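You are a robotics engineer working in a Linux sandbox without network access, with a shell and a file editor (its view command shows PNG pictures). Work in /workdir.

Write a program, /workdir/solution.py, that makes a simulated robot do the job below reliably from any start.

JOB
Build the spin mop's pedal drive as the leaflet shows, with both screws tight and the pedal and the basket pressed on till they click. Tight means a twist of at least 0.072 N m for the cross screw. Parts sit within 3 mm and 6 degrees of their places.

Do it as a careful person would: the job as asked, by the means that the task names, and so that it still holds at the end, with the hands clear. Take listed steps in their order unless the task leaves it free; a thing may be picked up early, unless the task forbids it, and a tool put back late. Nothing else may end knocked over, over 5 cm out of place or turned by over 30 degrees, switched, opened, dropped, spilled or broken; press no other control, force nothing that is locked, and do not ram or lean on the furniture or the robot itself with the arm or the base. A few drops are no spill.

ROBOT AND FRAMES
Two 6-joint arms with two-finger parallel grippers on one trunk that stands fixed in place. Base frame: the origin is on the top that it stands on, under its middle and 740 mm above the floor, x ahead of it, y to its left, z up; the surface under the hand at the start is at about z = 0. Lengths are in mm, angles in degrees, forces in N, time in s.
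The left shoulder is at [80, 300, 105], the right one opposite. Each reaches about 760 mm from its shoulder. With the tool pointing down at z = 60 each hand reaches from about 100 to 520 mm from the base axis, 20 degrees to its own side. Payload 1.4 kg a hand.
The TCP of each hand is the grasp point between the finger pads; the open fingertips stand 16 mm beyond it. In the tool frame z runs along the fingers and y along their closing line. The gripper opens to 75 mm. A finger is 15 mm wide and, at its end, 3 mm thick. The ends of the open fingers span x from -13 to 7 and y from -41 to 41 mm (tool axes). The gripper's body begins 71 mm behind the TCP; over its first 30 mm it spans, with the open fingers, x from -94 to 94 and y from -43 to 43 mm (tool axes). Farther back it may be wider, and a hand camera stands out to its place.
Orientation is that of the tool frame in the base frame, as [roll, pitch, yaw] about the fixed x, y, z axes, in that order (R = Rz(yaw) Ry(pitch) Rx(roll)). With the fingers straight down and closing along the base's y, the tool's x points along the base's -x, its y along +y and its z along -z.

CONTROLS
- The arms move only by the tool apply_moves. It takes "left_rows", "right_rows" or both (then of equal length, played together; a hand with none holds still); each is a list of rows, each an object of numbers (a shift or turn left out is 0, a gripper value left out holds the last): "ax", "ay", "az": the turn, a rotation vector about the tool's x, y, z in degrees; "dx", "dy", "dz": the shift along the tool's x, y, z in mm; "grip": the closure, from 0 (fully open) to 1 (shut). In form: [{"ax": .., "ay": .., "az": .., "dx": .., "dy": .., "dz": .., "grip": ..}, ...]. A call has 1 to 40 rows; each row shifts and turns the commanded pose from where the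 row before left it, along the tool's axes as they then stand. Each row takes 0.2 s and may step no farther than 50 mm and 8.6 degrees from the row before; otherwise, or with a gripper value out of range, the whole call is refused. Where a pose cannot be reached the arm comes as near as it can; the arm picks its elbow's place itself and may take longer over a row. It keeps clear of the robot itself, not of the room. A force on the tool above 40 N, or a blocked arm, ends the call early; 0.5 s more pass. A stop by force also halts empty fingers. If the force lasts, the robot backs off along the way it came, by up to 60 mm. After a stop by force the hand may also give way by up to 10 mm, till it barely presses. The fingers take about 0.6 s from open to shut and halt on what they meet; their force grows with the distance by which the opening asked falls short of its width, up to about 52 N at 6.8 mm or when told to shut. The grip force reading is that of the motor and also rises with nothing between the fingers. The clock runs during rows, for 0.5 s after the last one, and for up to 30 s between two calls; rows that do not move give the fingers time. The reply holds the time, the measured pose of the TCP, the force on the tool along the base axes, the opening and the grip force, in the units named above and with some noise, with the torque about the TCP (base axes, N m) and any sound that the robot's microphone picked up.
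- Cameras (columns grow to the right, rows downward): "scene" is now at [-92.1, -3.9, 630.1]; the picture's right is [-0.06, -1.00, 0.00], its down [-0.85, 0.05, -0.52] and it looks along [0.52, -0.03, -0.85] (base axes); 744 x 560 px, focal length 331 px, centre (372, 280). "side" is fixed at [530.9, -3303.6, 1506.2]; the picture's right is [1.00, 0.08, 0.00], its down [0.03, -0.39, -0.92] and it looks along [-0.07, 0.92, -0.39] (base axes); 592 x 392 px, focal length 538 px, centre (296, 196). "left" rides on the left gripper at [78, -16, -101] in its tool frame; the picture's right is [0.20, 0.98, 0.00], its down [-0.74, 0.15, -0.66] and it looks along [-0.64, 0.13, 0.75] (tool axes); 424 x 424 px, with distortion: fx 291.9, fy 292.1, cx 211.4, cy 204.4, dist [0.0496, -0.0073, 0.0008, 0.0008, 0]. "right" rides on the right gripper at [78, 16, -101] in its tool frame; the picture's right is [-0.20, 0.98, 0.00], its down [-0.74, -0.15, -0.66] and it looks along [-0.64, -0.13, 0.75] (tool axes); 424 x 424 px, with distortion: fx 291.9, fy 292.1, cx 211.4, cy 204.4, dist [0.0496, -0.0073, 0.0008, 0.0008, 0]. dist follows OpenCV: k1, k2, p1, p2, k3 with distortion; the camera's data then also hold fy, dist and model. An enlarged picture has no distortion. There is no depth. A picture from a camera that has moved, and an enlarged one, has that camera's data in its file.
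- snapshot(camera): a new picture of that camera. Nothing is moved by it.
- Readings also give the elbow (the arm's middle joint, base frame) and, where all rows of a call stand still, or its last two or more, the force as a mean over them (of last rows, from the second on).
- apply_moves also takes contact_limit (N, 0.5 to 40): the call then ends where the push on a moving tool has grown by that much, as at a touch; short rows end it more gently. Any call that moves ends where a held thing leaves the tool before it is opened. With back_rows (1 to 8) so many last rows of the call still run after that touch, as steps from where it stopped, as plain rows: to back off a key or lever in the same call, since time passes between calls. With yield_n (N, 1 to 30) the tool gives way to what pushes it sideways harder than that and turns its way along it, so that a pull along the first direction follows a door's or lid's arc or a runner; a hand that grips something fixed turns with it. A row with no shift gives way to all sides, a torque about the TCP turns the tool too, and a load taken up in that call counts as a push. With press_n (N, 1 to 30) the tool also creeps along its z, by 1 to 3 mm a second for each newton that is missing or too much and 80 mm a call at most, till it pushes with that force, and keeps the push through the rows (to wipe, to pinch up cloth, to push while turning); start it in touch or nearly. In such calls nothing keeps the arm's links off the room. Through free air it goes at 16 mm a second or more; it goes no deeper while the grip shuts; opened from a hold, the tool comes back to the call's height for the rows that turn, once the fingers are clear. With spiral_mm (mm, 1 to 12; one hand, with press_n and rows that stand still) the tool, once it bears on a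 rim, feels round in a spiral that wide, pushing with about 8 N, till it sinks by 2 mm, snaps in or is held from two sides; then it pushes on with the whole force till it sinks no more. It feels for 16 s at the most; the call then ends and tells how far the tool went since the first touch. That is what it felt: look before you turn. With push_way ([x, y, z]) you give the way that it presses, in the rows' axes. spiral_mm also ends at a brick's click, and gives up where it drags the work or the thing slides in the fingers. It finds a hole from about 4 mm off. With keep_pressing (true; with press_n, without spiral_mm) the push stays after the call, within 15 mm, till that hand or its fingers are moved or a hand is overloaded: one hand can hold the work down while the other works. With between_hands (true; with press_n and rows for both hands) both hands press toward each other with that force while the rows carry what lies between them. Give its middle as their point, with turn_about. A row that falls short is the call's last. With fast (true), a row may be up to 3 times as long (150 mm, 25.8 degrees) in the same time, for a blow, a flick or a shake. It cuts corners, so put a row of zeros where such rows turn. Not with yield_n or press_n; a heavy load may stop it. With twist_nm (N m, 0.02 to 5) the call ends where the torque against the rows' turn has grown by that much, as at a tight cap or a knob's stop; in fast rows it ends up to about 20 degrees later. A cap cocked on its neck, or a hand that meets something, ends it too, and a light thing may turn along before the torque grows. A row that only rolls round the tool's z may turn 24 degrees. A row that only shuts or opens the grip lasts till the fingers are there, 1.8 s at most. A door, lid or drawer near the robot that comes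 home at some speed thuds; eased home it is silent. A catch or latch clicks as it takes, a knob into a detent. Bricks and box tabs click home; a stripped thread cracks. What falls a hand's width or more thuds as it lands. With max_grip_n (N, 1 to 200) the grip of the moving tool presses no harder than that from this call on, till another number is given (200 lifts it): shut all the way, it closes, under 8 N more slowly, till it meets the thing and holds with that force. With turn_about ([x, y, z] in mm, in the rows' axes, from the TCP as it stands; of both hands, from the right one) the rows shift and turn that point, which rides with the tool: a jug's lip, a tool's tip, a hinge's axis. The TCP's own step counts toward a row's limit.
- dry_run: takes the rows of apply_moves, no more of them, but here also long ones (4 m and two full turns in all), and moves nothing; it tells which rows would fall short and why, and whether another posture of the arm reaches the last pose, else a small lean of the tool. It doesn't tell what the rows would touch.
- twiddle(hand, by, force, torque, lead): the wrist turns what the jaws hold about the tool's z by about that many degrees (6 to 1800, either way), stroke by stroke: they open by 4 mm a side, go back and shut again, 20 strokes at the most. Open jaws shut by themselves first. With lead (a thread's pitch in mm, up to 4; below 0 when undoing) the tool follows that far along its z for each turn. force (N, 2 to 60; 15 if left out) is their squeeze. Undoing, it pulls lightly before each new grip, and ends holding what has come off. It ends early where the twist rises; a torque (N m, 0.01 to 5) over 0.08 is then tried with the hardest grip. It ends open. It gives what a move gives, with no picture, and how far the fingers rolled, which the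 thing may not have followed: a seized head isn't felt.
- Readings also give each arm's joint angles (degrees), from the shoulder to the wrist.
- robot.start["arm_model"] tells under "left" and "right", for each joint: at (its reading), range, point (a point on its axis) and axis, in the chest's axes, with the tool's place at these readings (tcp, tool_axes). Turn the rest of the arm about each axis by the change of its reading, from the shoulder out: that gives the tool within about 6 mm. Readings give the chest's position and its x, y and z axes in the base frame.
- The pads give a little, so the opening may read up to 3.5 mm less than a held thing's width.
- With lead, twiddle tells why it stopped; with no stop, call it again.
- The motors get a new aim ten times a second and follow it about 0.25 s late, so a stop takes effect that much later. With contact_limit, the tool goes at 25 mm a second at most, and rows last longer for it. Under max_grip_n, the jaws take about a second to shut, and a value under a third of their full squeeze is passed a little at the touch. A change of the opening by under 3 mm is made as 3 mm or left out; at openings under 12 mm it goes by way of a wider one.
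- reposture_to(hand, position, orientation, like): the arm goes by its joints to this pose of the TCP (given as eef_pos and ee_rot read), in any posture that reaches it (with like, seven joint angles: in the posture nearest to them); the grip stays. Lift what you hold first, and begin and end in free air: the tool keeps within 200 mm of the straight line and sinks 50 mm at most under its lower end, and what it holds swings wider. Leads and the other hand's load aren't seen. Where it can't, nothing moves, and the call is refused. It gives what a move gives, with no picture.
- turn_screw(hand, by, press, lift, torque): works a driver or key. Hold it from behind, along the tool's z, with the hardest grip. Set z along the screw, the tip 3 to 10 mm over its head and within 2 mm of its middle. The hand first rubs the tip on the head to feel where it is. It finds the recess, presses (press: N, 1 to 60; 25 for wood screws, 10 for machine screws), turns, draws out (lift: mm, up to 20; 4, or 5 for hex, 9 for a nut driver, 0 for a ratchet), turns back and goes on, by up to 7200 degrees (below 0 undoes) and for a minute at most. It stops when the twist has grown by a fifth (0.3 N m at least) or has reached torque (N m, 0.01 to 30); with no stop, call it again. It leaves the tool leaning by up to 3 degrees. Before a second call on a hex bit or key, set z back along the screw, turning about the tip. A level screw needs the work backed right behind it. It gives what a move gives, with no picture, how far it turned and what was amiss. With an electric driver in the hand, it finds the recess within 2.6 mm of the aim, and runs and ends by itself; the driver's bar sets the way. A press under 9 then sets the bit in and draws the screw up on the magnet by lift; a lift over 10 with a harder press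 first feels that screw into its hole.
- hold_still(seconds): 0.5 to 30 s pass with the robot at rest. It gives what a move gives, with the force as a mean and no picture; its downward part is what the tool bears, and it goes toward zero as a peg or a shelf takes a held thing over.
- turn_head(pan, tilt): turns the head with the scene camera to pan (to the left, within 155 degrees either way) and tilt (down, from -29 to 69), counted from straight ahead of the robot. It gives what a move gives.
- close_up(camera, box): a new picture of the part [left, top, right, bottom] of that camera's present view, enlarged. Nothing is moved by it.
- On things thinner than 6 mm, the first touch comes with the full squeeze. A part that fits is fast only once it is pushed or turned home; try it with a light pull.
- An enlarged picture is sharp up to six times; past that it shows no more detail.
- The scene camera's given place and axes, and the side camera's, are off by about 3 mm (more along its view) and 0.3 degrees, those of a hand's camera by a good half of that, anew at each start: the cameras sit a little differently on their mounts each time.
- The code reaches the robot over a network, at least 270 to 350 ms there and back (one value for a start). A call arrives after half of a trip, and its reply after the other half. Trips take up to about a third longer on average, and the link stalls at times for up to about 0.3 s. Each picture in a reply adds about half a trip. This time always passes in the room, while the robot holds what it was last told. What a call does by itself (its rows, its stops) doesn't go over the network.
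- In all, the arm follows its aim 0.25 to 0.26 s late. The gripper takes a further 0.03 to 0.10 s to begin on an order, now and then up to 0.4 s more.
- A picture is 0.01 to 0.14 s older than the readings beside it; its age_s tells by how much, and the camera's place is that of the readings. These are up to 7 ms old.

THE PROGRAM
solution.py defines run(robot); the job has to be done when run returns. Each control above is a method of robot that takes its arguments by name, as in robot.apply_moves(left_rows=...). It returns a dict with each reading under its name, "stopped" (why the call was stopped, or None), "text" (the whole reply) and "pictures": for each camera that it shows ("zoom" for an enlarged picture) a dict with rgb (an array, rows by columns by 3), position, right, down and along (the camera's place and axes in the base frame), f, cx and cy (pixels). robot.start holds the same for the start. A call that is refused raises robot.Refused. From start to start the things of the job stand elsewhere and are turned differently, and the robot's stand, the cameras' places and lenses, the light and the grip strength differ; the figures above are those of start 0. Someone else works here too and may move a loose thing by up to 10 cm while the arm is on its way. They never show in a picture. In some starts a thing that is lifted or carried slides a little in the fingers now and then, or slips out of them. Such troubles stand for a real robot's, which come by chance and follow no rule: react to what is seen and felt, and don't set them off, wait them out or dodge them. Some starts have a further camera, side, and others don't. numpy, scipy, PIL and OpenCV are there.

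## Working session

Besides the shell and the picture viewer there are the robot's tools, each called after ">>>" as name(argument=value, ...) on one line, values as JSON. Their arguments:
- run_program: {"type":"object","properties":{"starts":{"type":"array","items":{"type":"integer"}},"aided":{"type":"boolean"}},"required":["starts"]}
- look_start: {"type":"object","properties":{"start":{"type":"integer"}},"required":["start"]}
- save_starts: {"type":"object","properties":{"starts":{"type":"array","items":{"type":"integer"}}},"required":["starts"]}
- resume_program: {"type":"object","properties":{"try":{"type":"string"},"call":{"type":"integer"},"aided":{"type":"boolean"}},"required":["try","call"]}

Start 0 reads:
t: 0.0
left_eef_pos: [397.5, 295.9, 127.0]
left_ee_rot: [-179.7, -0.8, -179.9]
left_contact_force: [0.2, -0.3, 1.0]
left_wrist_torque: [0.0, -0.03, -0.03]
left_width: 75.0
left_grip_force: 0.0
left_joint angles: [0.5, 25.5, 0.0, 72.9, 82.4, 89.7, 0.5]
left_elbow: [194.1, 298.8, 343.0]
right_eef_pos: [399.1, -295.9, 127.5]
right_ee_rot: [179.7, -1.1, -179.9]
right_contact_force: [1.7, 0.7, 0.0]
right_wrist_torque: [0.0, -0.03, 0.04]
right_width: 75.0
right_grip_force: 0.0
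right_joint angles: [0.5, 26.2, 0.0, 71.9, 83.0, 89.7, 0.3]
right_elbow: [197.1, -299.1, 341.9]
chest position: [0.0, 0.0, 105.0]
chest axes: [[1.0, 0.0, 0.0], [0.0, 1.0, 0.0], [0.0, 0.0, 1.0]]
head pan, tilt: [-3.3, 58.7]
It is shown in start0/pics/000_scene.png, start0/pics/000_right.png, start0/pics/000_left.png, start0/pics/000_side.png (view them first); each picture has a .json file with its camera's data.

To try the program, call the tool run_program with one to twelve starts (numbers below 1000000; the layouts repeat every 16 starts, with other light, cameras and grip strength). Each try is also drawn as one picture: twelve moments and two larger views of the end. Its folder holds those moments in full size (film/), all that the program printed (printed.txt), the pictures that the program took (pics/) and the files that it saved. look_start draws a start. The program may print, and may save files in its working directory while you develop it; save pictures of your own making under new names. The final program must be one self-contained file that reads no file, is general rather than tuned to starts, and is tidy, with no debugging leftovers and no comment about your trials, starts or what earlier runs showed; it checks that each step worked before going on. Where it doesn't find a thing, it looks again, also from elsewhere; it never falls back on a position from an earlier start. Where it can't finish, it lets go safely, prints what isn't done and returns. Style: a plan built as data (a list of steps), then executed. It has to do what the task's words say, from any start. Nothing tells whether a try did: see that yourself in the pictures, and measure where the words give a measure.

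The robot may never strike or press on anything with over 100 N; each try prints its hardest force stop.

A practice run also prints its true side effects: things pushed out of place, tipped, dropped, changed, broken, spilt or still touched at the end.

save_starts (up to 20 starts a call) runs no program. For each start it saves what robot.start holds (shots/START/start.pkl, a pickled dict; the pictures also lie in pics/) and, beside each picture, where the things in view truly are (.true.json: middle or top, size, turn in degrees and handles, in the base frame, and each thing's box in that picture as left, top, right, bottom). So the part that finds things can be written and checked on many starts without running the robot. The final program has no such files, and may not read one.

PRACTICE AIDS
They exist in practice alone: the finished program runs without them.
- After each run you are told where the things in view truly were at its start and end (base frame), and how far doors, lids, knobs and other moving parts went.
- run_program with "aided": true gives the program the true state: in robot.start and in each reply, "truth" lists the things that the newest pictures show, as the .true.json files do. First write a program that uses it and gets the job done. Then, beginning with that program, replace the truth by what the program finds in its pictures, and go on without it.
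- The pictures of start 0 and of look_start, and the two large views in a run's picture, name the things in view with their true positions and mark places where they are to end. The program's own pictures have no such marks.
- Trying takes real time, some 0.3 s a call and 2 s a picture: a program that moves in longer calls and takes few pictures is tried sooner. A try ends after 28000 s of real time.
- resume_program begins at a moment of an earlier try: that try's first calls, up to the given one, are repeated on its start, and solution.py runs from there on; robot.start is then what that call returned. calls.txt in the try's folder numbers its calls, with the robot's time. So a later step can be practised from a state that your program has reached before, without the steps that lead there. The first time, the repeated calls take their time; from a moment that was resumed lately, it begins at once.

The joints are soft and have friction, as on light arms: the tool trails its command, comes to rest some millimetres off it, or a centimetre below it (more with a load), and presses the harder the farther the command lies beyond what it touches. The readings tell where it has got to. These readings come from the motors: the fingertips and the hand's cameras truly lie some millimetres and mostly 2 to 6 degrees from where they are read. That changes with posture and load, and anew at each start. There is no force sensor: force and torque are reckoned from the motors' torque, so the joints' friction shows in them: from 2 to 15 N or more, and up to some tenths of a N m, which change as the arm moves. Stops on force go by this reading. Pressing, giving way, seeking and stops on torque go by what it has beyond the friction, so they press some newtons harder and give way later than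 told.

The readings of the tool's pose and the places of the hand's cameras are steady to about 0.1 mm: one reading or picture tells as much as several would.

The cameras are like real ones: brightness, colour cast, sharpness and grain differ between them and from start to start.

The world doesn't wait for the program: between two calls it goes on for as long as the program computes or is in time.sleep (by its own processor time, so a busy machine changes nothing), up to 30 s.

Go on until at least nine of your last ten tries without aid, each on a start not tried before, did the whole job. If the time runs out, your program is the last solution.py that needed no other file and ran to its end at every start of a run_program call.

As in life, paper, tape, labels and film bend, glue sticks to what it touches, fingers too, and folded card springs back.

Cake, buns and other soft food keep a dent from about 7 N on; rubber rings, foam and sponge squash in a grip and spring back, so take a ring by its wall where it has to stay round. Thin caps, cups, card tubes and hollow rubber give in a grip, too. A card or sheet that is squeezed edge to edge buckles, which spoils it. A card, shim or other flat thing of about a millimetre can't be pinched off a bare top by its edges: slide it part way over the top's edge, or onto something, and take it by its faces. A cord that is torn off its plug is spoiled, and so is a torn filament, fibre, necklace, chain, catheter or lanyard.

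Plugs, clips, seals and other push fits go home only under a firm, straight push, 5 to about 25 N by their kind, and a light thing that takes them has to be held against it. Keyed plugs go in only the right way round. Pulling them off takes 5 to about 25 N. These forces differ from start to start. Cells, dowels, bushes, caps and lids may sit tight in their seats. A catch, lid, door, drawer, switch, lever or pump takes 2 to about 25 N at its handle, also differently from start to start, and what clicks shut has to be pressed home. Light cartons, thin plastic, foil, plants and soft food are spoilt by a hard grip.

```bash
cd /workdir; ls -laR . | head -50; cat start0/pics/*.json; nproc; free -g; python3 -c "import cv2, scipy, numpy, sys; print(cv2.__version__, scipy.__version__, numpy.__version__, sys.version)"; pip list 2>/dev/null
```

```text
.:
total 16
drwxr-xr-x  4 agent agent 4096 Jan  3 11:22 .
drwxr-xr-x 22 root  root  4096 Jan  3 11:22 ..
drwxr-xr-x  2 agent agent 4096 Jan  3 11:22 pics
drwxr-xr-x  3 agent agent 4096 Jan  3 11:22 start0

./pics:
total 8
drwxr-xr-x 2 agent agent 4096 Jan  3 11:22 .
drwxr-xr-x 4 agent agent 4096 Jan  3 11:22 ..

./start0:
total 12
drwxr-xr-x 3 agent agent 4096 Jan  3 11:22 .
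drwxr-xr-x 4 agent agent 4096 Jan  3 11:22 ..
drwxr-xr-x 2 agent agent 4096 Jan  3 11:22 pics

./start0/pics:
total 1472
drwxr-xr-x 2 agent agent   4096 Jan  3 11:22 .
drwxr-xr-x 3 agent agent   4096 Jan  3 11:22 ..
-rw-r--r-- 1 agent agent    272 Jan  1  1970 000_left.json
-rw-r--r-- 1 agent agent 264320 Jan  1  1970 000_left.png
-rw-r--r-- 1 agent agent    275 Jan  1  1970 000_right.json
-rw-r--r-- 1 agent agent 245683 Jan  1  1970 000_right.png
-rw-r--r-- 1 agent agent    195 Jan  1  1970 000_scene.json
-rw-r--r-- 1 agent agent 660325 Jan  1  1970 000_scene.png
-rw-r--r-- 1 agent agent    193 Jan  1  1970 000_side.json
-rw-r--r-- 1 agent agent 303327 Jan  1  1970 000_side.png
{"position": [321.7, 281.1, 230.0], "right": [-0.2036, 0.979, -0.0015], "down": [0.747, 0.1563, 0.6462], "along": [0.6328, 0.1305, -0.7632], "f": 291.9, "cx": 211.4, "cy": 204.4, "fy": 292.1, "dist": [0.0496, -0.0073, 0.0008, 0.0008, 0], "model": "radial", "age_s": 0.014}{"position": [323.3, -280.8, 229.0], "right": [0.2009, 0.9796, 0.0019], "down": [0.7497, -0.1551, 0.6433], "along": [0.6304, -0.1278, -0.7656], "f": 291.9, "cx": 211.4, "cy": 204.4, "fy": 292.1, "dist": [0.0496, -0.0073, 0.0008, 0.0008, 0], "model": "radial", "age_s": 0.029}{"position": [-92.1, -3.9, 630.1], "right": [-0.0572, -0.9984, 0.0], "down": [-0.8533, 0.0489, -0.5191], "along": [0.5182, -0.0297, -0.8547], "f": 331.3, "cx": 372.0, "cy": 280.0, "age_s": 0.019}{"position": [530.9, -3303.6, 1506.2], "right": [0.9969, 0.079, 0.0], "down": [0.031, -0.3907, -0.92], "along": [-0.0727, 0.9171, -0.3919], "f": 538.5, "cx": 296.0, "cy": 196.0, "age_s": 0.018}2
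               total        used        free      shared  buff/cache   available
Mem:               3           0           3           0           0           3
Swap:              0           0           0
4.12.0 1.16.1 2.3.5 3.13.15 (main, Aug  5 2026, 12:25:43) [GCC 15.3.0]
```

View /workdir/start0/pics/000_scene.png

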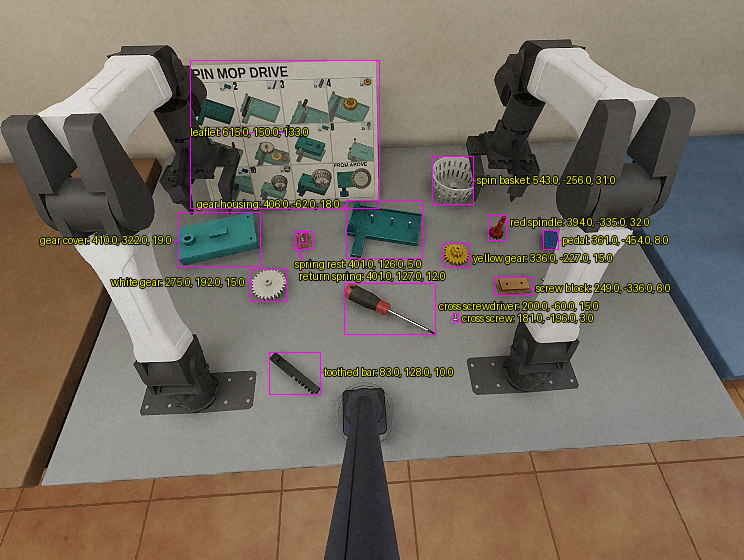

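View /workdir/start0/pics/000_right.png

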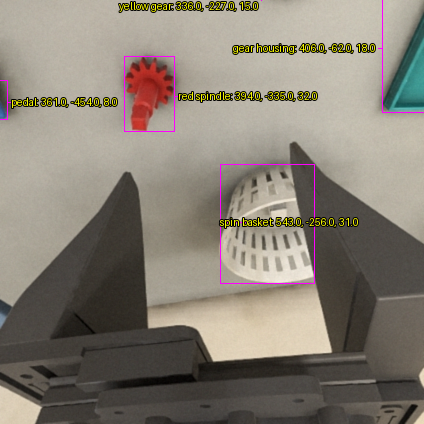

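View /workdir/start0/pics/000_left.png

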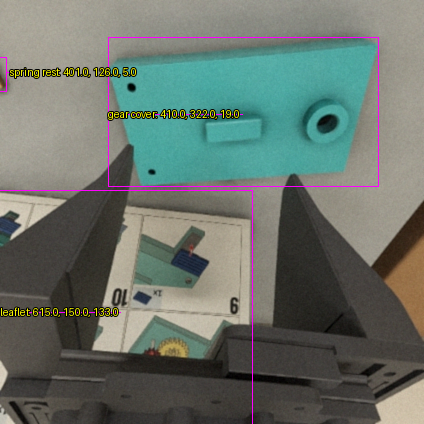

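View /workdir/start0/pics/000_side.png

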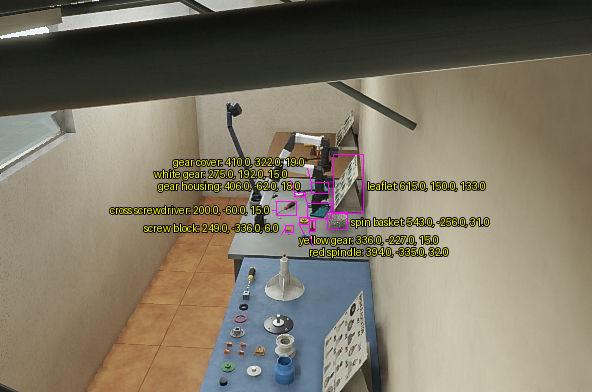

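>>> save_starts(starts=[0,1,2,3,4,5,6,7,8,9,10,11,12,13,14,15])

```text
shots/0: start.pkl, pics/000_scene.true.json, pics/000_right.true.json, pics/000_left.true.json, pics/000_side.true.json
shots/1: start.pkl, pics/000_scene.true.json, pics/000_right.true.json, pics/000_left.true.json, pics/000_side.true.json
shots/2: start.pkl, pics/000_scene.true.json, pics/000_right.true.json, pics/000_left.true.json
shots/3: start.pkl, pics/000_scene.true.json, pics/000_right.true.json, pics/000_left.true.json, pics/000_side.true.json
shots/4: start.pkl, pics/000_scene.true.json, pics/000_right.true.json, pics/000_left.true.json, pics/000_side.true.json
shots/5: start.pkl, pics/000_scene.true.json, pics/000_right.true.json, pics/000_left.true.json, pics/000_side.true.json
shots/6: start.pkl, pics/000_scene.true.json, pics/000_right.true.json, pics/000_left.true.json, pics/000_side.true.json
shots/7: start.pkl, pics/000_scene.true.json, pics/000_right.true.json, pics/000_left.true.json, pics/000_side.true.json
shots/8: start.pkl, pics/000_scene.true.json, pics/000_right.true.json, pics/000_left.true.json, pics/000_side.true.json
shots/9: start.pkl, pics/000_scene.true.json, pics/000_right.true.json, pics/000_left.true.json, pics/000_side.true.json
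shots/10: start.pkl, pics/000_scene.true.json, pics/000_right.true.json, pics/000_left.true.json, pics/000_side.true.json
shots/11: start.pkl, pics/000_scene.true.json, pics/000_right.true.json, pics/000_left.true.json, pics/000_side.true.json
shots/12: start.pkl, pics/000_scene.true.json, pics/000_right.true.json, pics/000_left.true.json
shots/13: start.pkl, pics/000_scene.true.json, pics/000_right.true.json, pics/000_left.true.json, pics/000_side.true.json
shots/14: start.pkl, pics/000_scene.true.json, pics/000_right.true.json, pics/000_left.true.json, pics/000_side.true.json
shots/15: start.pkl, pics/000_scene.true.json, pics/000_right.true.json, pics/000_left.true.json
```

```bash
cd /workdir; ls shots/0 shots/0/pics; cat shots/0/pics/000_scene.true.json; echo; python3 -c "
import pickle
s=pickle.load(open('shots/0/start.pkl','rb'))
for k,v in s.items():
    if k=='pictures':
        for c,p in v.items(): print(c,{a:(b if a!='rgb' else b.shape) for a,b in p.items()})
    else: print(k,repr(v))
"
```

```text
shots/0:
pics
start.pkl

shots/0/pics:
000_left.json
000_left.png
000_left.true.json
000_right.json
000_right.png
000_right.true.json
000_scene.json
000_scene.png
000_scene.true.json
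000_side.json
000_side.png
000_side.true.json
{"time_s": 0.0, "things": [{"name": "gear housing", "centre": [406.0, -62.0, 18.0], "size": [172.0, 152.0, 36.0], "yaw": -104.0, "tilt": 0, "foot_top_z": [0.0, 36.0], "box": [346, 200, 422, 258]}, {"name": "toothed bar", "centre": [83.0, 128.0, 10.0], "size": [17.0, 114.0, 19.0], "yaw": 140.0, "tilt": 0, "foot_top_z": [0.0, 19.0], "box": [269, 352, 320, 394]}, {"name": "return spring", "centre": [401.0, 127.0, 12.0], "size": [12.0, 12.0, 29.0], "yaw": 106.0, "tilt": 90, "foot_top_z": [5.0, 19.0], "box": [299, 232, 306, 243]}, {"name": "yellow gear", "centre": [336.0, -227.0, 15.0], "size": [60.0, 59.0, 29.0], "yaw": -73.0, "tilt": 0, "foot_top_z": [0.0, 29.0], "box": [443, 243, 469, 267]}, {"name": "red spindle", "centre": [394.0, -335.0, 32.0], "size": [34.0, 34.0, 64.0], "yaw": -108.0, "tilt": 0, "foot_top_z": [0.0, 64.0], "box": [488, 215, 506, 240]}, {"name": "white gear", "centre": [275.0, 192.0, 15.0], "size": [74.0, 74.0, 29.0], "yaw": 54.0, "tilt": 0, "foot_top_z": [0.0, 29.0], "box": [251, 269, 287, 301]}, {"name": "gear cover", "centre": [410.0, 322.0, 19.0], "size": [172.0, 94.0, 38.0], "yaw": 103.0, "tilt": 0, "foot_top_z": [0.0, 38.0], "box": [178, 212, 260, 266]}, {"name": "cross screw", "centre": [181.0, -196.0, 3.0], "size": [9.0, 9.0, 18.0], "yaw": -71.0, "tilt": 80, "foot_top_z": [-4.0, 11.0], "box": [453, 313, 458, 322]}, {"name": "spin basket", "centre": [543.0, -256.0, 31.0], "size": [124.0, 124.0, 62.0], "yaw": 88.0, "tilt": 0, "foot_top_z": [0.0, 62.0], "box": [432, 156, 473, 204]}, {"name": "pedal", "centre": [361.0, -454.0, 8.0], "size": [50.0, 32.0, 16.0], "yaw": -17.0, "tilt": 0, "foot_top_z": [0.0, 16.0], "box": [543, 230, 558, 249]}, {"name": "screw block", "centre": [249.0, -336.0, 6.0], "size":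 [72.0, 40.0, 11.0], "yaw": -90.0, "tilt": 0, "foot_top_z": [0.0, 11.0], "box": [494, 277, 532, 295]}, {"name": "spring rest", "centre": [401.0, 126.0, 5.0], "size": [32.0, 44.0, 9.0], "yaw": -74.0, "tilt": 0, "foot_top_z": [0.0, 9.0], "box": [295, 231, 312, 249]}, {"name": "leaflet", "centre": [615.0, 150.0, 133.0], "size": [420.0, 193.0, 265.0], "yaw": -90.0, "tilt": 0, "foot_top_z": [0.0, 265.0], "box": [190, 60, 379, 208]}, {"name": "cross screwdriver", "centre": [200.0, -60.0, 15.0], "size": [204.0, 34.0, 31.0], "yaw": -121.0, "tilt": 0, "foot_top_z": [0.0, 31.0], "handles": [[229.0, -12.0, 15.0]], "box": [344, 283, 435, 334]}]}
stopped None
text 't: 0.0\nleft_eef_pos: [397.5, 295.9, 127.0]\nleft_ee_rot: [-179.7, -0.8, -179.9]\nleft_contact_force: [0.2, -0.3, 1.0]\nleft_wrist_torque: [0.0, -0.03, -0.03]\nleft_width: 75.0\nleft_grip_force: 0.0\nleft_joint angles: [0.5, 25.5, 0.0, 72.9, 82.4, 89.7, 0.5]\nleft_elbow: [194.1, 298.8, 343.0]\nright_eef_pos: [399.1, -295.9, 127.5]\nright_ee_rot: [179.7, -1.1, -179.9]\nright_contact_force: [1.7, 0.7, 0.0]\nright_wrist_torque: [0.0, -0.03, 0.04]\nright_width: 75.0\nright_grip_force: 0.0\nright_joint angles: [0.5, 26.2, 0.0, 71.9, 83.0, 89.7, 0.3]\nright_elbow: [197.1, -299.1, 341.9]\nchest position: [0.0, 0.0, 105.0]\nchest axes: [[1.0, 0.0, 0.0], [0.0, 1.0, 0.0], [0.0, 0.0, 1.0]]\nhead pan, tilt: [-3.3, 58.7]'
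t 0.0
left_eef_pos [397.5, 295.9, 127.0]
left_ee_rot [-179.7, -0.8, -179.9]
left_contact_force [0.2, -0.3, 1.0]
left_wrist_torque [0.0, -0.03, -0.03]
left_width 75.0
left_grip_force 0.0
left_joint angles [0.5, 25.5, 0.0, 72.9, 82.4, 89.7, 0.5]
left_elbow [194.1, 298.8, 343.0]
right_eef_pos [399.1, -295.9, 127.5]
right_ee_rot [179.7, -1.1, -179.9]
right_contact_force [1.7, 0.7, 0.0]
right_wrist_torque [0.0, -0.03, 0.04]
right_width 75.0
right_grip_force 0.0
right_joint angles [0.5, 26.2, 0.0, 71.9, 83.0, 89.7, 0.3]
right_elbow [197.1, -299.1, 341.9]
chest position [0.0, 0.0, 105.0]
chest axes [[1.0, 0.0, 0.0], [0.0, 1.0, 0.0], [0.0, 0.0, 1.0]]
head pan, tilt [-3.3, 58.7]
scene {'position': array([-92.1,  -3.9, 630.1]), 'right': array([-0.0572, -0.9984,  0.    ]), 'down': array([-0.8533,  0.0489, -0.5191]), 'along': array([ 0.5182, -0.0297, -0.8547]), 'f': 331.3, 'cx': 372.0, 'cy': 280.0, 'age_s': 0.019, 'rgb': (560, 744, 3)}
right {'position': array([ 323.3, -280.8,  229. ]), 'right': array([0.2009, 0.9796, 0.0019]), 'down': array([ 0.7497, -0.1551,  0.6433]), 'along': array([ 0.6304, -0.1278, -0.7656]), 'f': 291.9, 'cx': 211.4, 'cy': 204.4, 'fy': 292.1, 'dist': array([ 0.0496, -0.0073,  0.0008,  0.0008,  0.    ]), 'model': 'radial', 'age_s': 0.029, 'rgb': (424, 424, 3)}
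left {'position': array([321.7, 281.1, 230. ]), 'right': array([-0.2036,  0.979 , -0.0015]), 'down': array([0.747 , 0.1563, 0.6462]), 'along': array([ 0.6328,  0.1305, -0.7632]), 'f': 291.9, 'cx': 211.4, 'cy': 204.4, 'fy': 292.1, 'dist': array([ 0.0496, -0.0073,  0.0008,  0.0008,  0.    ]), 'model': 'radial', 'age_s': 0.014, 'rgb': (424, 424, 3)}
side {'position': array([  530.9, -3303.6,  1506.2]), 'right': array([0.9969, 0.079 , 0.    ]), 'down': array([ 0.031 , -0.3907, -0.92  ]), 'along': array([-0.0727,  0.9171, -0.3919]), 'f': 538.5, 'cx': 296.0, 'cy': 196.0, 'age_s': 0.018, 'rgb': (392, 592, 3)}
arm_model {'left': {'at': [0.46, 25.53, 0.0, 72.91, 82.39, 89.71, 0.54], 'range': [[-148.0, 173.0], [-88.0, 118.0], [0.0, 0.0], [2.0, 175.0], [-88.0, 88.0], [2.0, 178.0], [-118.0, 118.0]], 'point': [[60.0, 300.0, -40.9], [80.0, 299.8, 0.0], [80.0, 299.8, 0.0], [193.8, 298.9, 238.3], [444.9, 296.9, 261.6], [483.4, 296.6, 187.1], [443.3, 296.7, 152.4]], 'axis': [[0.0, 0.0, -1.0], [0.0081, 1.0, 0.0], [0.0, 0.0, 0.0], [0.0081, 1.0, 0.0], [0.0081, 1.0, 0.0], [0.9999, -0.0081, -0.0145], [0.0146, 0.0049, 0.9999]], 'slides': [False, False, False, False, False, False, False], 'tcp': [397.4, 296.0, 22.0], 'tool_axes': [[-0.9999, -0.0013, 0.0146], [-0.0014, 1.0, -0.0049], [-0.0146, -0.0049, -0.9999]]}, 'right': {'at': [0.49, 26.2, 0.0, 71.87, 82.99, 89.72, 0.34], 'range': [[-148.0, 173.0], [-88.0, 118.0], [0.0, 0.0], [2.0, 175.0], [-88.0, 88.0], [2.0, 178.0], [-118.0, 118.0]], 'point': [[60.0, -300.0, -40.9], [80.0, -299.8, 0.0], [80.0, -299.8, 0.0], [196.5, -298.8, 236.9], [447.5, -296.7, 262.0], [485.7, -296.4, 187.2], [445.5, -296.5, 152.7]], 'axis': [[0.0, 0.0, 1.0], [-0.0085, 1.0, 0.0], [0.0, 0.0, 0.0], [-0.0085, 1.0, 0.0], [-0.0085, 1.0, 0.0], [-0.9998, -0.0085, 0.0184], [-0.0185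, 0.0048, -0.9998]], 'slides': [False, False, False, False, False, False, False], 'tcp': [399.1, -296.0, 22.5], 'tool_axes': [[-0.9998, -0.0026, 0.0185], [-0.0025, 1.0, 0.0049], [-0.0185, 0.0048, -0.9998]]}}
```

```bash
cd /workdir; python3 -c "
import json,pickle
for s in range(16):
    seen={}
    for c in ['scene','left','right','side']:
        try: d=json.load(open(f'shots/{s}/pics/000_{c}.true.json'))
        except: continue
        for t in d['things']:
            seen.setdefault((t['name'],tuple(t['centre'])),t)
    st=pickle.load(open(f'shots/{s}/start.pkl','rb'))
    print('---',s, st['head pan, tilt'], st['pictures']['scene']['position'], st['pictures']['scene']['f'], st['left_eef_pos'], st['right_eef_pos'], st['chest position'])
    for k,t in sorted(seen.items()): print('  ',t['name'],t['centre'],t['size'],t['yaw'],t['tilt'])
" | head -150
python3 -c "
from PIL import Image
for g in range(4):
    W=Image.new('RGB',(744*2,560*2))
    for i in range(4):
        W.paste(Image.open(f'/workdir/shots/{g*4+i}/pics/000_scene.png'),((i%2)*744,(i//2)*560))
    W.save(f'/workdir/pics/m{g}.png')
"
```

```text
--- 0 [-3.3, 58.7] [-92.1  -3.9 630.1] 331.3 [397.5, 295.9, 127.0] [399.1, -295.9, 127.5] [0.0, 0.0, 105.0]
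   cross screw [181.0, -196.0, 3.0] [9.0, 9.0, 18.0] -71.0 80
   cross screwdriver [200.0, -60.0, 15.0] [204.0, 34.0, 31.0] -121.0 0
   gear cover [410.0, 322.0, 19.0] [172.0, 94.0, 38.0] 103.0 0
   gear housing [406.0, -62.0, 18.0] [172.0, 152.0, 36.0] -104.0 0
   leaflet [615.0, 150.0, 133.0] [420.0, 193.0, 265.0] -90.0 0
   pedal [361.0, -454.0, 8.0] [50.0, 32.0, 16.0] -17.0 0
   red spindle [394.0, -335.0, 32.0] [34.0, 34.0, 64.0] -108.0 0
   return spring [401.0, 127.0, 12.0] [12.0, 12.0, 29.0] 106.0 90
   screw block [249.0, -336.0, 6.0] [72.0, 40.0, 11.0] -90.0 0
   spin basket [543.0, -256.0, 31.0] [124.0, 124.0, 62.0] 88.0 0
   spring rest [401.0, 126.0, 5.0] [32.0, 44.0, 9.0] -74.0 0
   toothed bar [83.0, 128.0, 10.0] [17.0, 114.0, 19.0] 140.0 0
   white gear [275.0, 192.0, 15.0] [74.0, 74.0, 29.0] 54.0 0
   yellow gear [336.0, -227.0, 15.0] [60.0, 59.0, 29.0] -73.0 0
--- 1 [21.7, 56.5] [-94.5  26.1 632.8] 374.6 [188.7, 628.2, 115.0] [397.0, -295.9, 120.1] [-0.2, 0.0, 105.0]
   cross screw [210.0, -94.0, 3.0] [9.0, 9.0, 18.0] -131.0 80
   cross screwdriver [193.0, 216.0, 15.0] [204.0, 34.0, 31.0] -97.0 0
   finned base [271.0, -709.0, 103.0] [200.0, 200.0, 205.0] -92.0 0
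   gear cover [442.0, 598.0, 19.0] [172.0, 94.0, 38.0] -73.0 0
   gear housing [405.0, 246.0, 18.0] [172.0, 152.0, 36.0] 23.0 0
   pedal [534.0, 52.0, 8.0] [50.0, 32.0, 16.0] -124.0 0
   red spindle [78.0, 0.0, 32.0] [34.0, 34.0, 64.0] -174.0 0
   return spring [383.0, 435.0, 12.0] [12.0, 12.0, 29.0] 64.0 90
   screw block [251.0, -33.0, 6.0] [72.0, 40.0, 11.0] -92.0 0
   spin basket [460.0, -117.0, 31.0] [124.0, 124.0, 62.0] 135.0 0
   spring rest [383.0, 434.0, 5.0] [32.0, 44.0, 9.0] -116.0 0
   toothed bar [209.0, 392.0, 10.0] [17.0, 114.0, 19.0] -122.0 0
   white gear [282.0, 551.0, 15.0] [74.0, 74.0, 29.0] 70.0 0
   yellow gear [326.0, 60.0, 15.0] [60.0, 59.0, 29.0] -85.0 0
--- 2 [-11.9, 62.7] [-97.9 -13.1 625.4] 317.0 [396.6, 295.5, 113.0] [397.8, -296.5, 119.4] [-0.2, -0.0, 105.0]
   cross screw [492.0, -178.0, 3.0] [9.0, 9.0, 18.0] -1.0 80
   cross screwdriver [226.0, -82.0, 15.0] [204.0, 34.0, 31.0] -97.0 0
   gear cover [376.0, 200.0, 19.0] [172.0, 94.0, 38.0] 176.0 0
   gear housing [366.0, -124.0, 18.0] [172.0, 152.0, 36.0] -88.0 0
   leaflet [608.0, 121.0, 133.0] [420.0, 193.0, 265.0] -89.0 0
   pedal [547.0, -275.0, 8.0] [50.0, 32.0, 16.0] -150.0 0
   red spindle [533.0, -158.0, 32.0] [34.0, 34.0, 64.0] 176.0 0
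   return spring [448.0, 30.0, 12.0] [12.0, 12.0, 29.0] 79.0 90
   screw block [253.0, -353.0, 6.0] [72.0, 40.0, 11.0] -91.0 0
   spin basket [407.0, -394.0, 31.0] [124.0, 124.0, 62.0] 94.0 0
   spring rest [448.0, 29.0, 5.0] [32.0, 44.0, 9.0] -101.0 0
   toothed bar [345.0, 61.0, 10.0] [17.0, 114.0, 19.0] -102.0 0
   white gear [123.0, 130.0, 15.0] [74.0, 74.0, 29.0] 178.0 0
   yellow gear [177.0, -309.0, 15.0] [60.0, 59.0, 29.0] -57.0 0
--- 3 [-8.2, 63.5] [-98.2  -9.  624.6] 342.5 [396.9, 295.4, 115.7] [396.6, -296.5, 121.1] [0.0, 0.0, 104.9]
   cross screw [73.0, -166.0, 3.0] [9.0, 9.0, 18.0] -58.0 80
   cross screw [441.0, -287.0, 3.0] [9.0, 9.0, 18.0] 13.0 80
   cross screwdriver [235.0, -185.0, 15.0] [204.0, 34.0, 31.0] -91.0 0
   gear cover [424.0, 239.0, 19.0] [172.0, 94.0, 38.0] 61.0 0
   gear housing [374.0, -93.0, 18.0] [172.0, 152.0, 36.0] -94.0 0
   leaflet [641.0, 99.0, 133.0] [420.0, 193.0, 265.0] -94.0 0
   pedal [157.0, -206.0, 8.0] [50.0, 32.0, 16.0] -99.0 0
   red spindle [507.0, -321.0, 32.0] [34.0, 34.0, 64.0] -177.0 0
   return spring [454.0, 73.0, 12.0] [12.0, 12.0, 29.0] 91.0 90
   screw block [242.0, -360.0, 6.0] [72.0, 40.0, 11.0] -94.0 0
   spin basket [441.0, -433.0, 31.0] [124.0, 124.0, 62.0] 105.0 0
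   spring rest [454.0, 72.0, 5.0] [32.0, 44.0, 9.0] -89.0 0
   toothed bar [350.0, 52.0, 10.0] [17.0, 114.0, 19.0] 95.0 0
   white gear [200.0, 168.0, 15.0] [74.0, 74.0, 29.0] 46.0 0
   yellow gear [500.0, -215.0, 15.0] [60.0, 59.0, 29.0] 138.0 0
--- 4 [10.4, 54.2] [-88.3  13.2 635.5] 296.1 [397.4, 295.7, 124.0] [306.0, -297.2, 124.4] [0.0, 0.0, 105.0]
   cross screwdriver [487.0, 118.0, 15.0] [204.0, 34.0, 31.0] -165.0 0
   gear cover [719.0, -23.0, 19.0] [172.0, 94.0, 38.0] -133.0 0
   gear housing [462.0, -36.0, 18.0] [172.0, 152.0, 36.0] 173.0 0
   leaflet [668.0, -250.0, 133.0] [420.0, 193.0, 265.0] -178.0 0
   pedal [333.0, -190.0, 8.0] [50.0, 32.0, 16.0] -133.0 0
   red spindle [290.0, -49.0, 32.0] [34.0, 34.0, 64.0] 45.0 0
   screw block [167.0, 62.0, 6.0] [72.0, 40.0, 11.0] -178.0 0
   spin basket [164.0, -140.0, 31.0] [124.0, 124.0, 62.0] 0.0 0
   spring rest [594.0, -113.0, 5.0] [32.0, 44.0, 9.0] -178.0 0
   toothed bar [372.0, 206.0, 10.0] [17.0, 114.0, 19.0] -66.0 0
   white gear [533.0, 252.0, 15.0] [74.0, 74.0, 29.0] -88.0 0
   yellow gear [181.0, -13.0, 15.0] [60.0, 59.0, 29.0] 18.0 0
--- 5 [-11.0, 58.7] [-93.2 -13.  630.1] 302.0 [396.2, 295.9, 116.8] [395.6, -296.5, 122.1] [0.0, 0.0, 105.0]
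   cross screw [556.0, -143.0, 3.0] [9.0, 9.0, 18.0] 24.0 80
   cross screwdriver [227.0, -86.0, 15.0] [204.0, 34.0, 31.0] -92.0 0
   gear cover [244.0, 297.0, 19.0] [172.0, 94.0, 38.0] 30.0 0
   gear housing [368.0, -69.0, 18.0] [172.0, 152.0, 36.0] -92.0 0
   leaflet [610.0, 168.0, 133.0] [420.0, 193.0, 265.0] -89.0 0
   pedal [642.0, -212.0, 8.0] [50.0, 32.0, 16.0] 172.0 0
   red spindle [443.0, -341.0, 32.0] [34.0, 34.0, 64.0] -27.0 0
   return spring [398.0, 95.0, 12.0] [12.0, 12.0, 29.0] 73.0 90
   screw block [273.0, -338.0, 6.0] [72.0, 40.0, 11.0] -89.0 0
   spin basket [274.0, -474.0, 31.0] [124.0, 124.0, 62.0] -160.0 0
   spring rest [398.0, 93.0, 5.0] [32.0, 44.0, 9.0] -107.0 0
   toothed bar [165.0, 105.0, 10.0] [17.0, 114.0, 19.0] -20.0 0
   white gear [290.0, 126.0, 15.0] [74.0, 74.0, 29.0] 27.0 0
   yellow gear [152.0, -128.0, 15.0] [60.0, 59.0, 29.0] -73.0 0
--- 6 [-20.3, 58.1] [-95.5 -23.9 630.8] 382.3 [396.5, 295.4, 115.0] [397.0, -295.9, 120.4] [0.0, 0.1, 105.0]
   cross screw [106.0, -517.0, 3.0] [9.0, 9.0, 18.0] 130.0 80
   cross screwdriver [176.0, -185.0, 15.0] [204.0, 34.0, 31.0] -74.0 0
   gear cover [370.0, 179.0, 19.0] [172.0, 94.0, 38.0] 86.0 0
   gear housing [352.0, -212.0, 18.0] [172.0, 152.0, 36.0] -111.0 0
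   leaflet [589.0, 11.0, 133.0] [420.0, 193.0, 265.0] -90.0 0
   pedal [599.0, -289.0, 8.0] [50.0, 32.0, 16.0] 104.0 0
   red spindle [584.0, -381.0, 32.0] [34.0, 34.0, 64.0] -43.0 0
   return spring [421.0, -4.0, 12.0] [12.0, 12.0, 29.0] 79.0 90
   screw block [220.0, -473.0, 6.0] [72.0, 40.0, 11.0] -90.0 0
   spin basket [341.0, -558.0, 31.0] [124.0, 124.0, 62.0] -66.0 0
   spring rest [421.0, -5.0, 5.0] [32.0, 44.0, 9.0] -101.0 0
   toothed bar [316.0, -6.0, 10.0] [17.0, 114.0, 19.0] 42.0 0
   white gear [160.0, 74.0, 15.0] [74.0, 74.0, 29.0] 80.0 0
   yellow gear [70.0, -436.0, 15.0] [60.0, 59.0, 29.0] 136.0 0
--- 7 [8.8, 50.6] [-84.5  11.8 640.3] 290.2 [397.6, 295.6, 108.7] [398.2, -296.2, 124.1] [-0.1, 0.0, 105.0]
   cross screw [361.0, -447.0, 3.0] [9.0, 9.0, 18.0] -90.0 80
   cross screwdriver [238.0, -59.0, 15.0] [204.0, 34.0, 31.0] -90.0 0
   gear cover [280.0, 353.0, 19.0] [172.0, 94.0, 38.0] 19.0 0
   gear housing [406.0, -89.0, 18.0] [172.0, 152.0, 36.0] 114.0 0
   leaflet [625.0, 162.0, 133.0] [420.0, 193.0, 265.0] -90.0 0
   pedal [589.0, -246.0, 8.0] [50.0, 32.0, 16.0] 121.0 0
   red spindle [202.0, -227.0, 32.0] [34.0, 34.0, 64.0] -136.0 0
   screw block [258.0, -324.0, 6.0] [72.0, 40.0, 11.0] -90.0 0
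   spin basket [369.0, -341.0, 31.0] [124.0, 124.0, 62.0] -95.0 0
   spring rest [459.0, 85.0, 5.0] [32.0, 44.0, 9.0] -59.0 0
   toothed bar [137.0, 98.0, 10.0] [17.0, 114.0, 19.0] -109.0 0
   white gear [335.0, 225.0, 15.0] [74.0, 74.0, 29.0] 175.0 0
   yellow gear [142.0, 6.0, 15.0] [60.0, 59.0, 29.0] 127.0 0
--- 8 [0.8, 56.9] [-89.9   1.  632.2] 322.6 [395.7, 295.7, 122.9] [399.0, -296.3, 127.2] [0.1, -0.1, 104.7]
   cross screwdriver [217.0, -33.0, 15.0] [204.0, 34.0, 31.0] -81.0 0
   gear cover [347.0, 357.0, 19.0] [172.0, 94.0, 38.0] 161.0 0
   gear housing [343.0, 15.0, 18.0] [172.0, 152.0, 36.0] -87.0 0
   leaflet [590.0, 202.0, 133.0] [420.0, 193.0, 265.0] -86.0 0
   pedal [344.0, -132.0, 8.0] [50.0, 32.0, 16.0] 170.0 0
   red spindle [384.0, -218.0, 32.0] [34.0, 34.0, 64.0] 20.0 0
   return spring [405.0, 155.0, 12.0] [12.0, 12.0, 29.0] 124.0 90
   screw block [250.0, -269.0, 6.0] [72.0, 40.0, 11.0] -89.0 0
   spin basket [381.0, -374.0, 31.0] [124.0, 124.0, 62.0] 92.0 0
   spring rest [406.0, 154.0, 5.0] [32.0, 44.0, 9.0] -56.0 0
   toothed bar [265.0, 197.0, 10.0] [17.0, 114.0, 19.0] -92.0 0
   white gear [95.0, 139.0, 15.0] [74.0, 74.0, 29.0] -52.0 0
   yellow gear [534.0, -81.0, 15.0] [60.0, 59.0, 29.0] 135.0 0
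--- 9 [2.4, 57.3] [-90.4   2.9 631.8] 354.6 [395.7, 296.0, 114.6] [396.6, -296.4, 120.5] [-0.1, 0.1, 105.0]
   cross screw [385.0, -395.0, 3.0] [9.0, 9.0, 18.0] 0.0 80
   cross screwdriver [224.0, -23.0, 15.0] [204.0, 34.0, 31.0] -92.0 0
   gear cover [331.0, 136.0, 19.0] [172.0, 94.0, 38.0] 106.0 0
   gear housing [382.0, -54.0, 18.0] [172.0, 152.0, 36.0] 180.0 0
   leaflet [569.0, 229.0, 133.0] [420.0, 193.0, 265.0] -86.0 0
   pedal [569.0, -187.0, 8.0] [50.0, 32.0, 16.0] -51.0 0
   red spindle [483.0, -423.0, 32.0] [34.0, 34.0, 64.0] -163.0 0
   return spring [436.0, 106.0, 12.0] [12.0, 12.0, 29.0] 105.0 90
   screw block [292.0, -321.0, 6.0] [72.0, 40.0, 11.0] -83.0 0
   spin basket [595.0, -317.0, 31.0] [124.0, 124.0, 62.0] -26.0 0
   spring rest [436.0, 104.0, 5.0] [32.0, 44.0, 9.0] -75.0 0
   toothed bar [210.0, 332.0, 10.0] [17.0, 114.0, 19.0] 41.0 0
   white gear [166.0, 174.0, 15.0] [74.0, 74.0, 29.0] 169.0 0
   yellow gear [435.0, -287.0, 15.0] [60.0, 59.0, 29.0] 35.0 0
--- 10 [-4.0, 55.5] [-88.5  -5.  634. ] 314.4 [395.9, 295.8, 115.6] [397.0, -296.5, 121.0] [-0.1, -0.1, 104.9]
   cross screwdriver [246.0, -75.0, 15.0] [204.0, 34.0, 31.0] -100.0 0
   gear cover [403.0, 326.0, 19.0] [172.0, 94.0, 38.0] -92.0 0
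```

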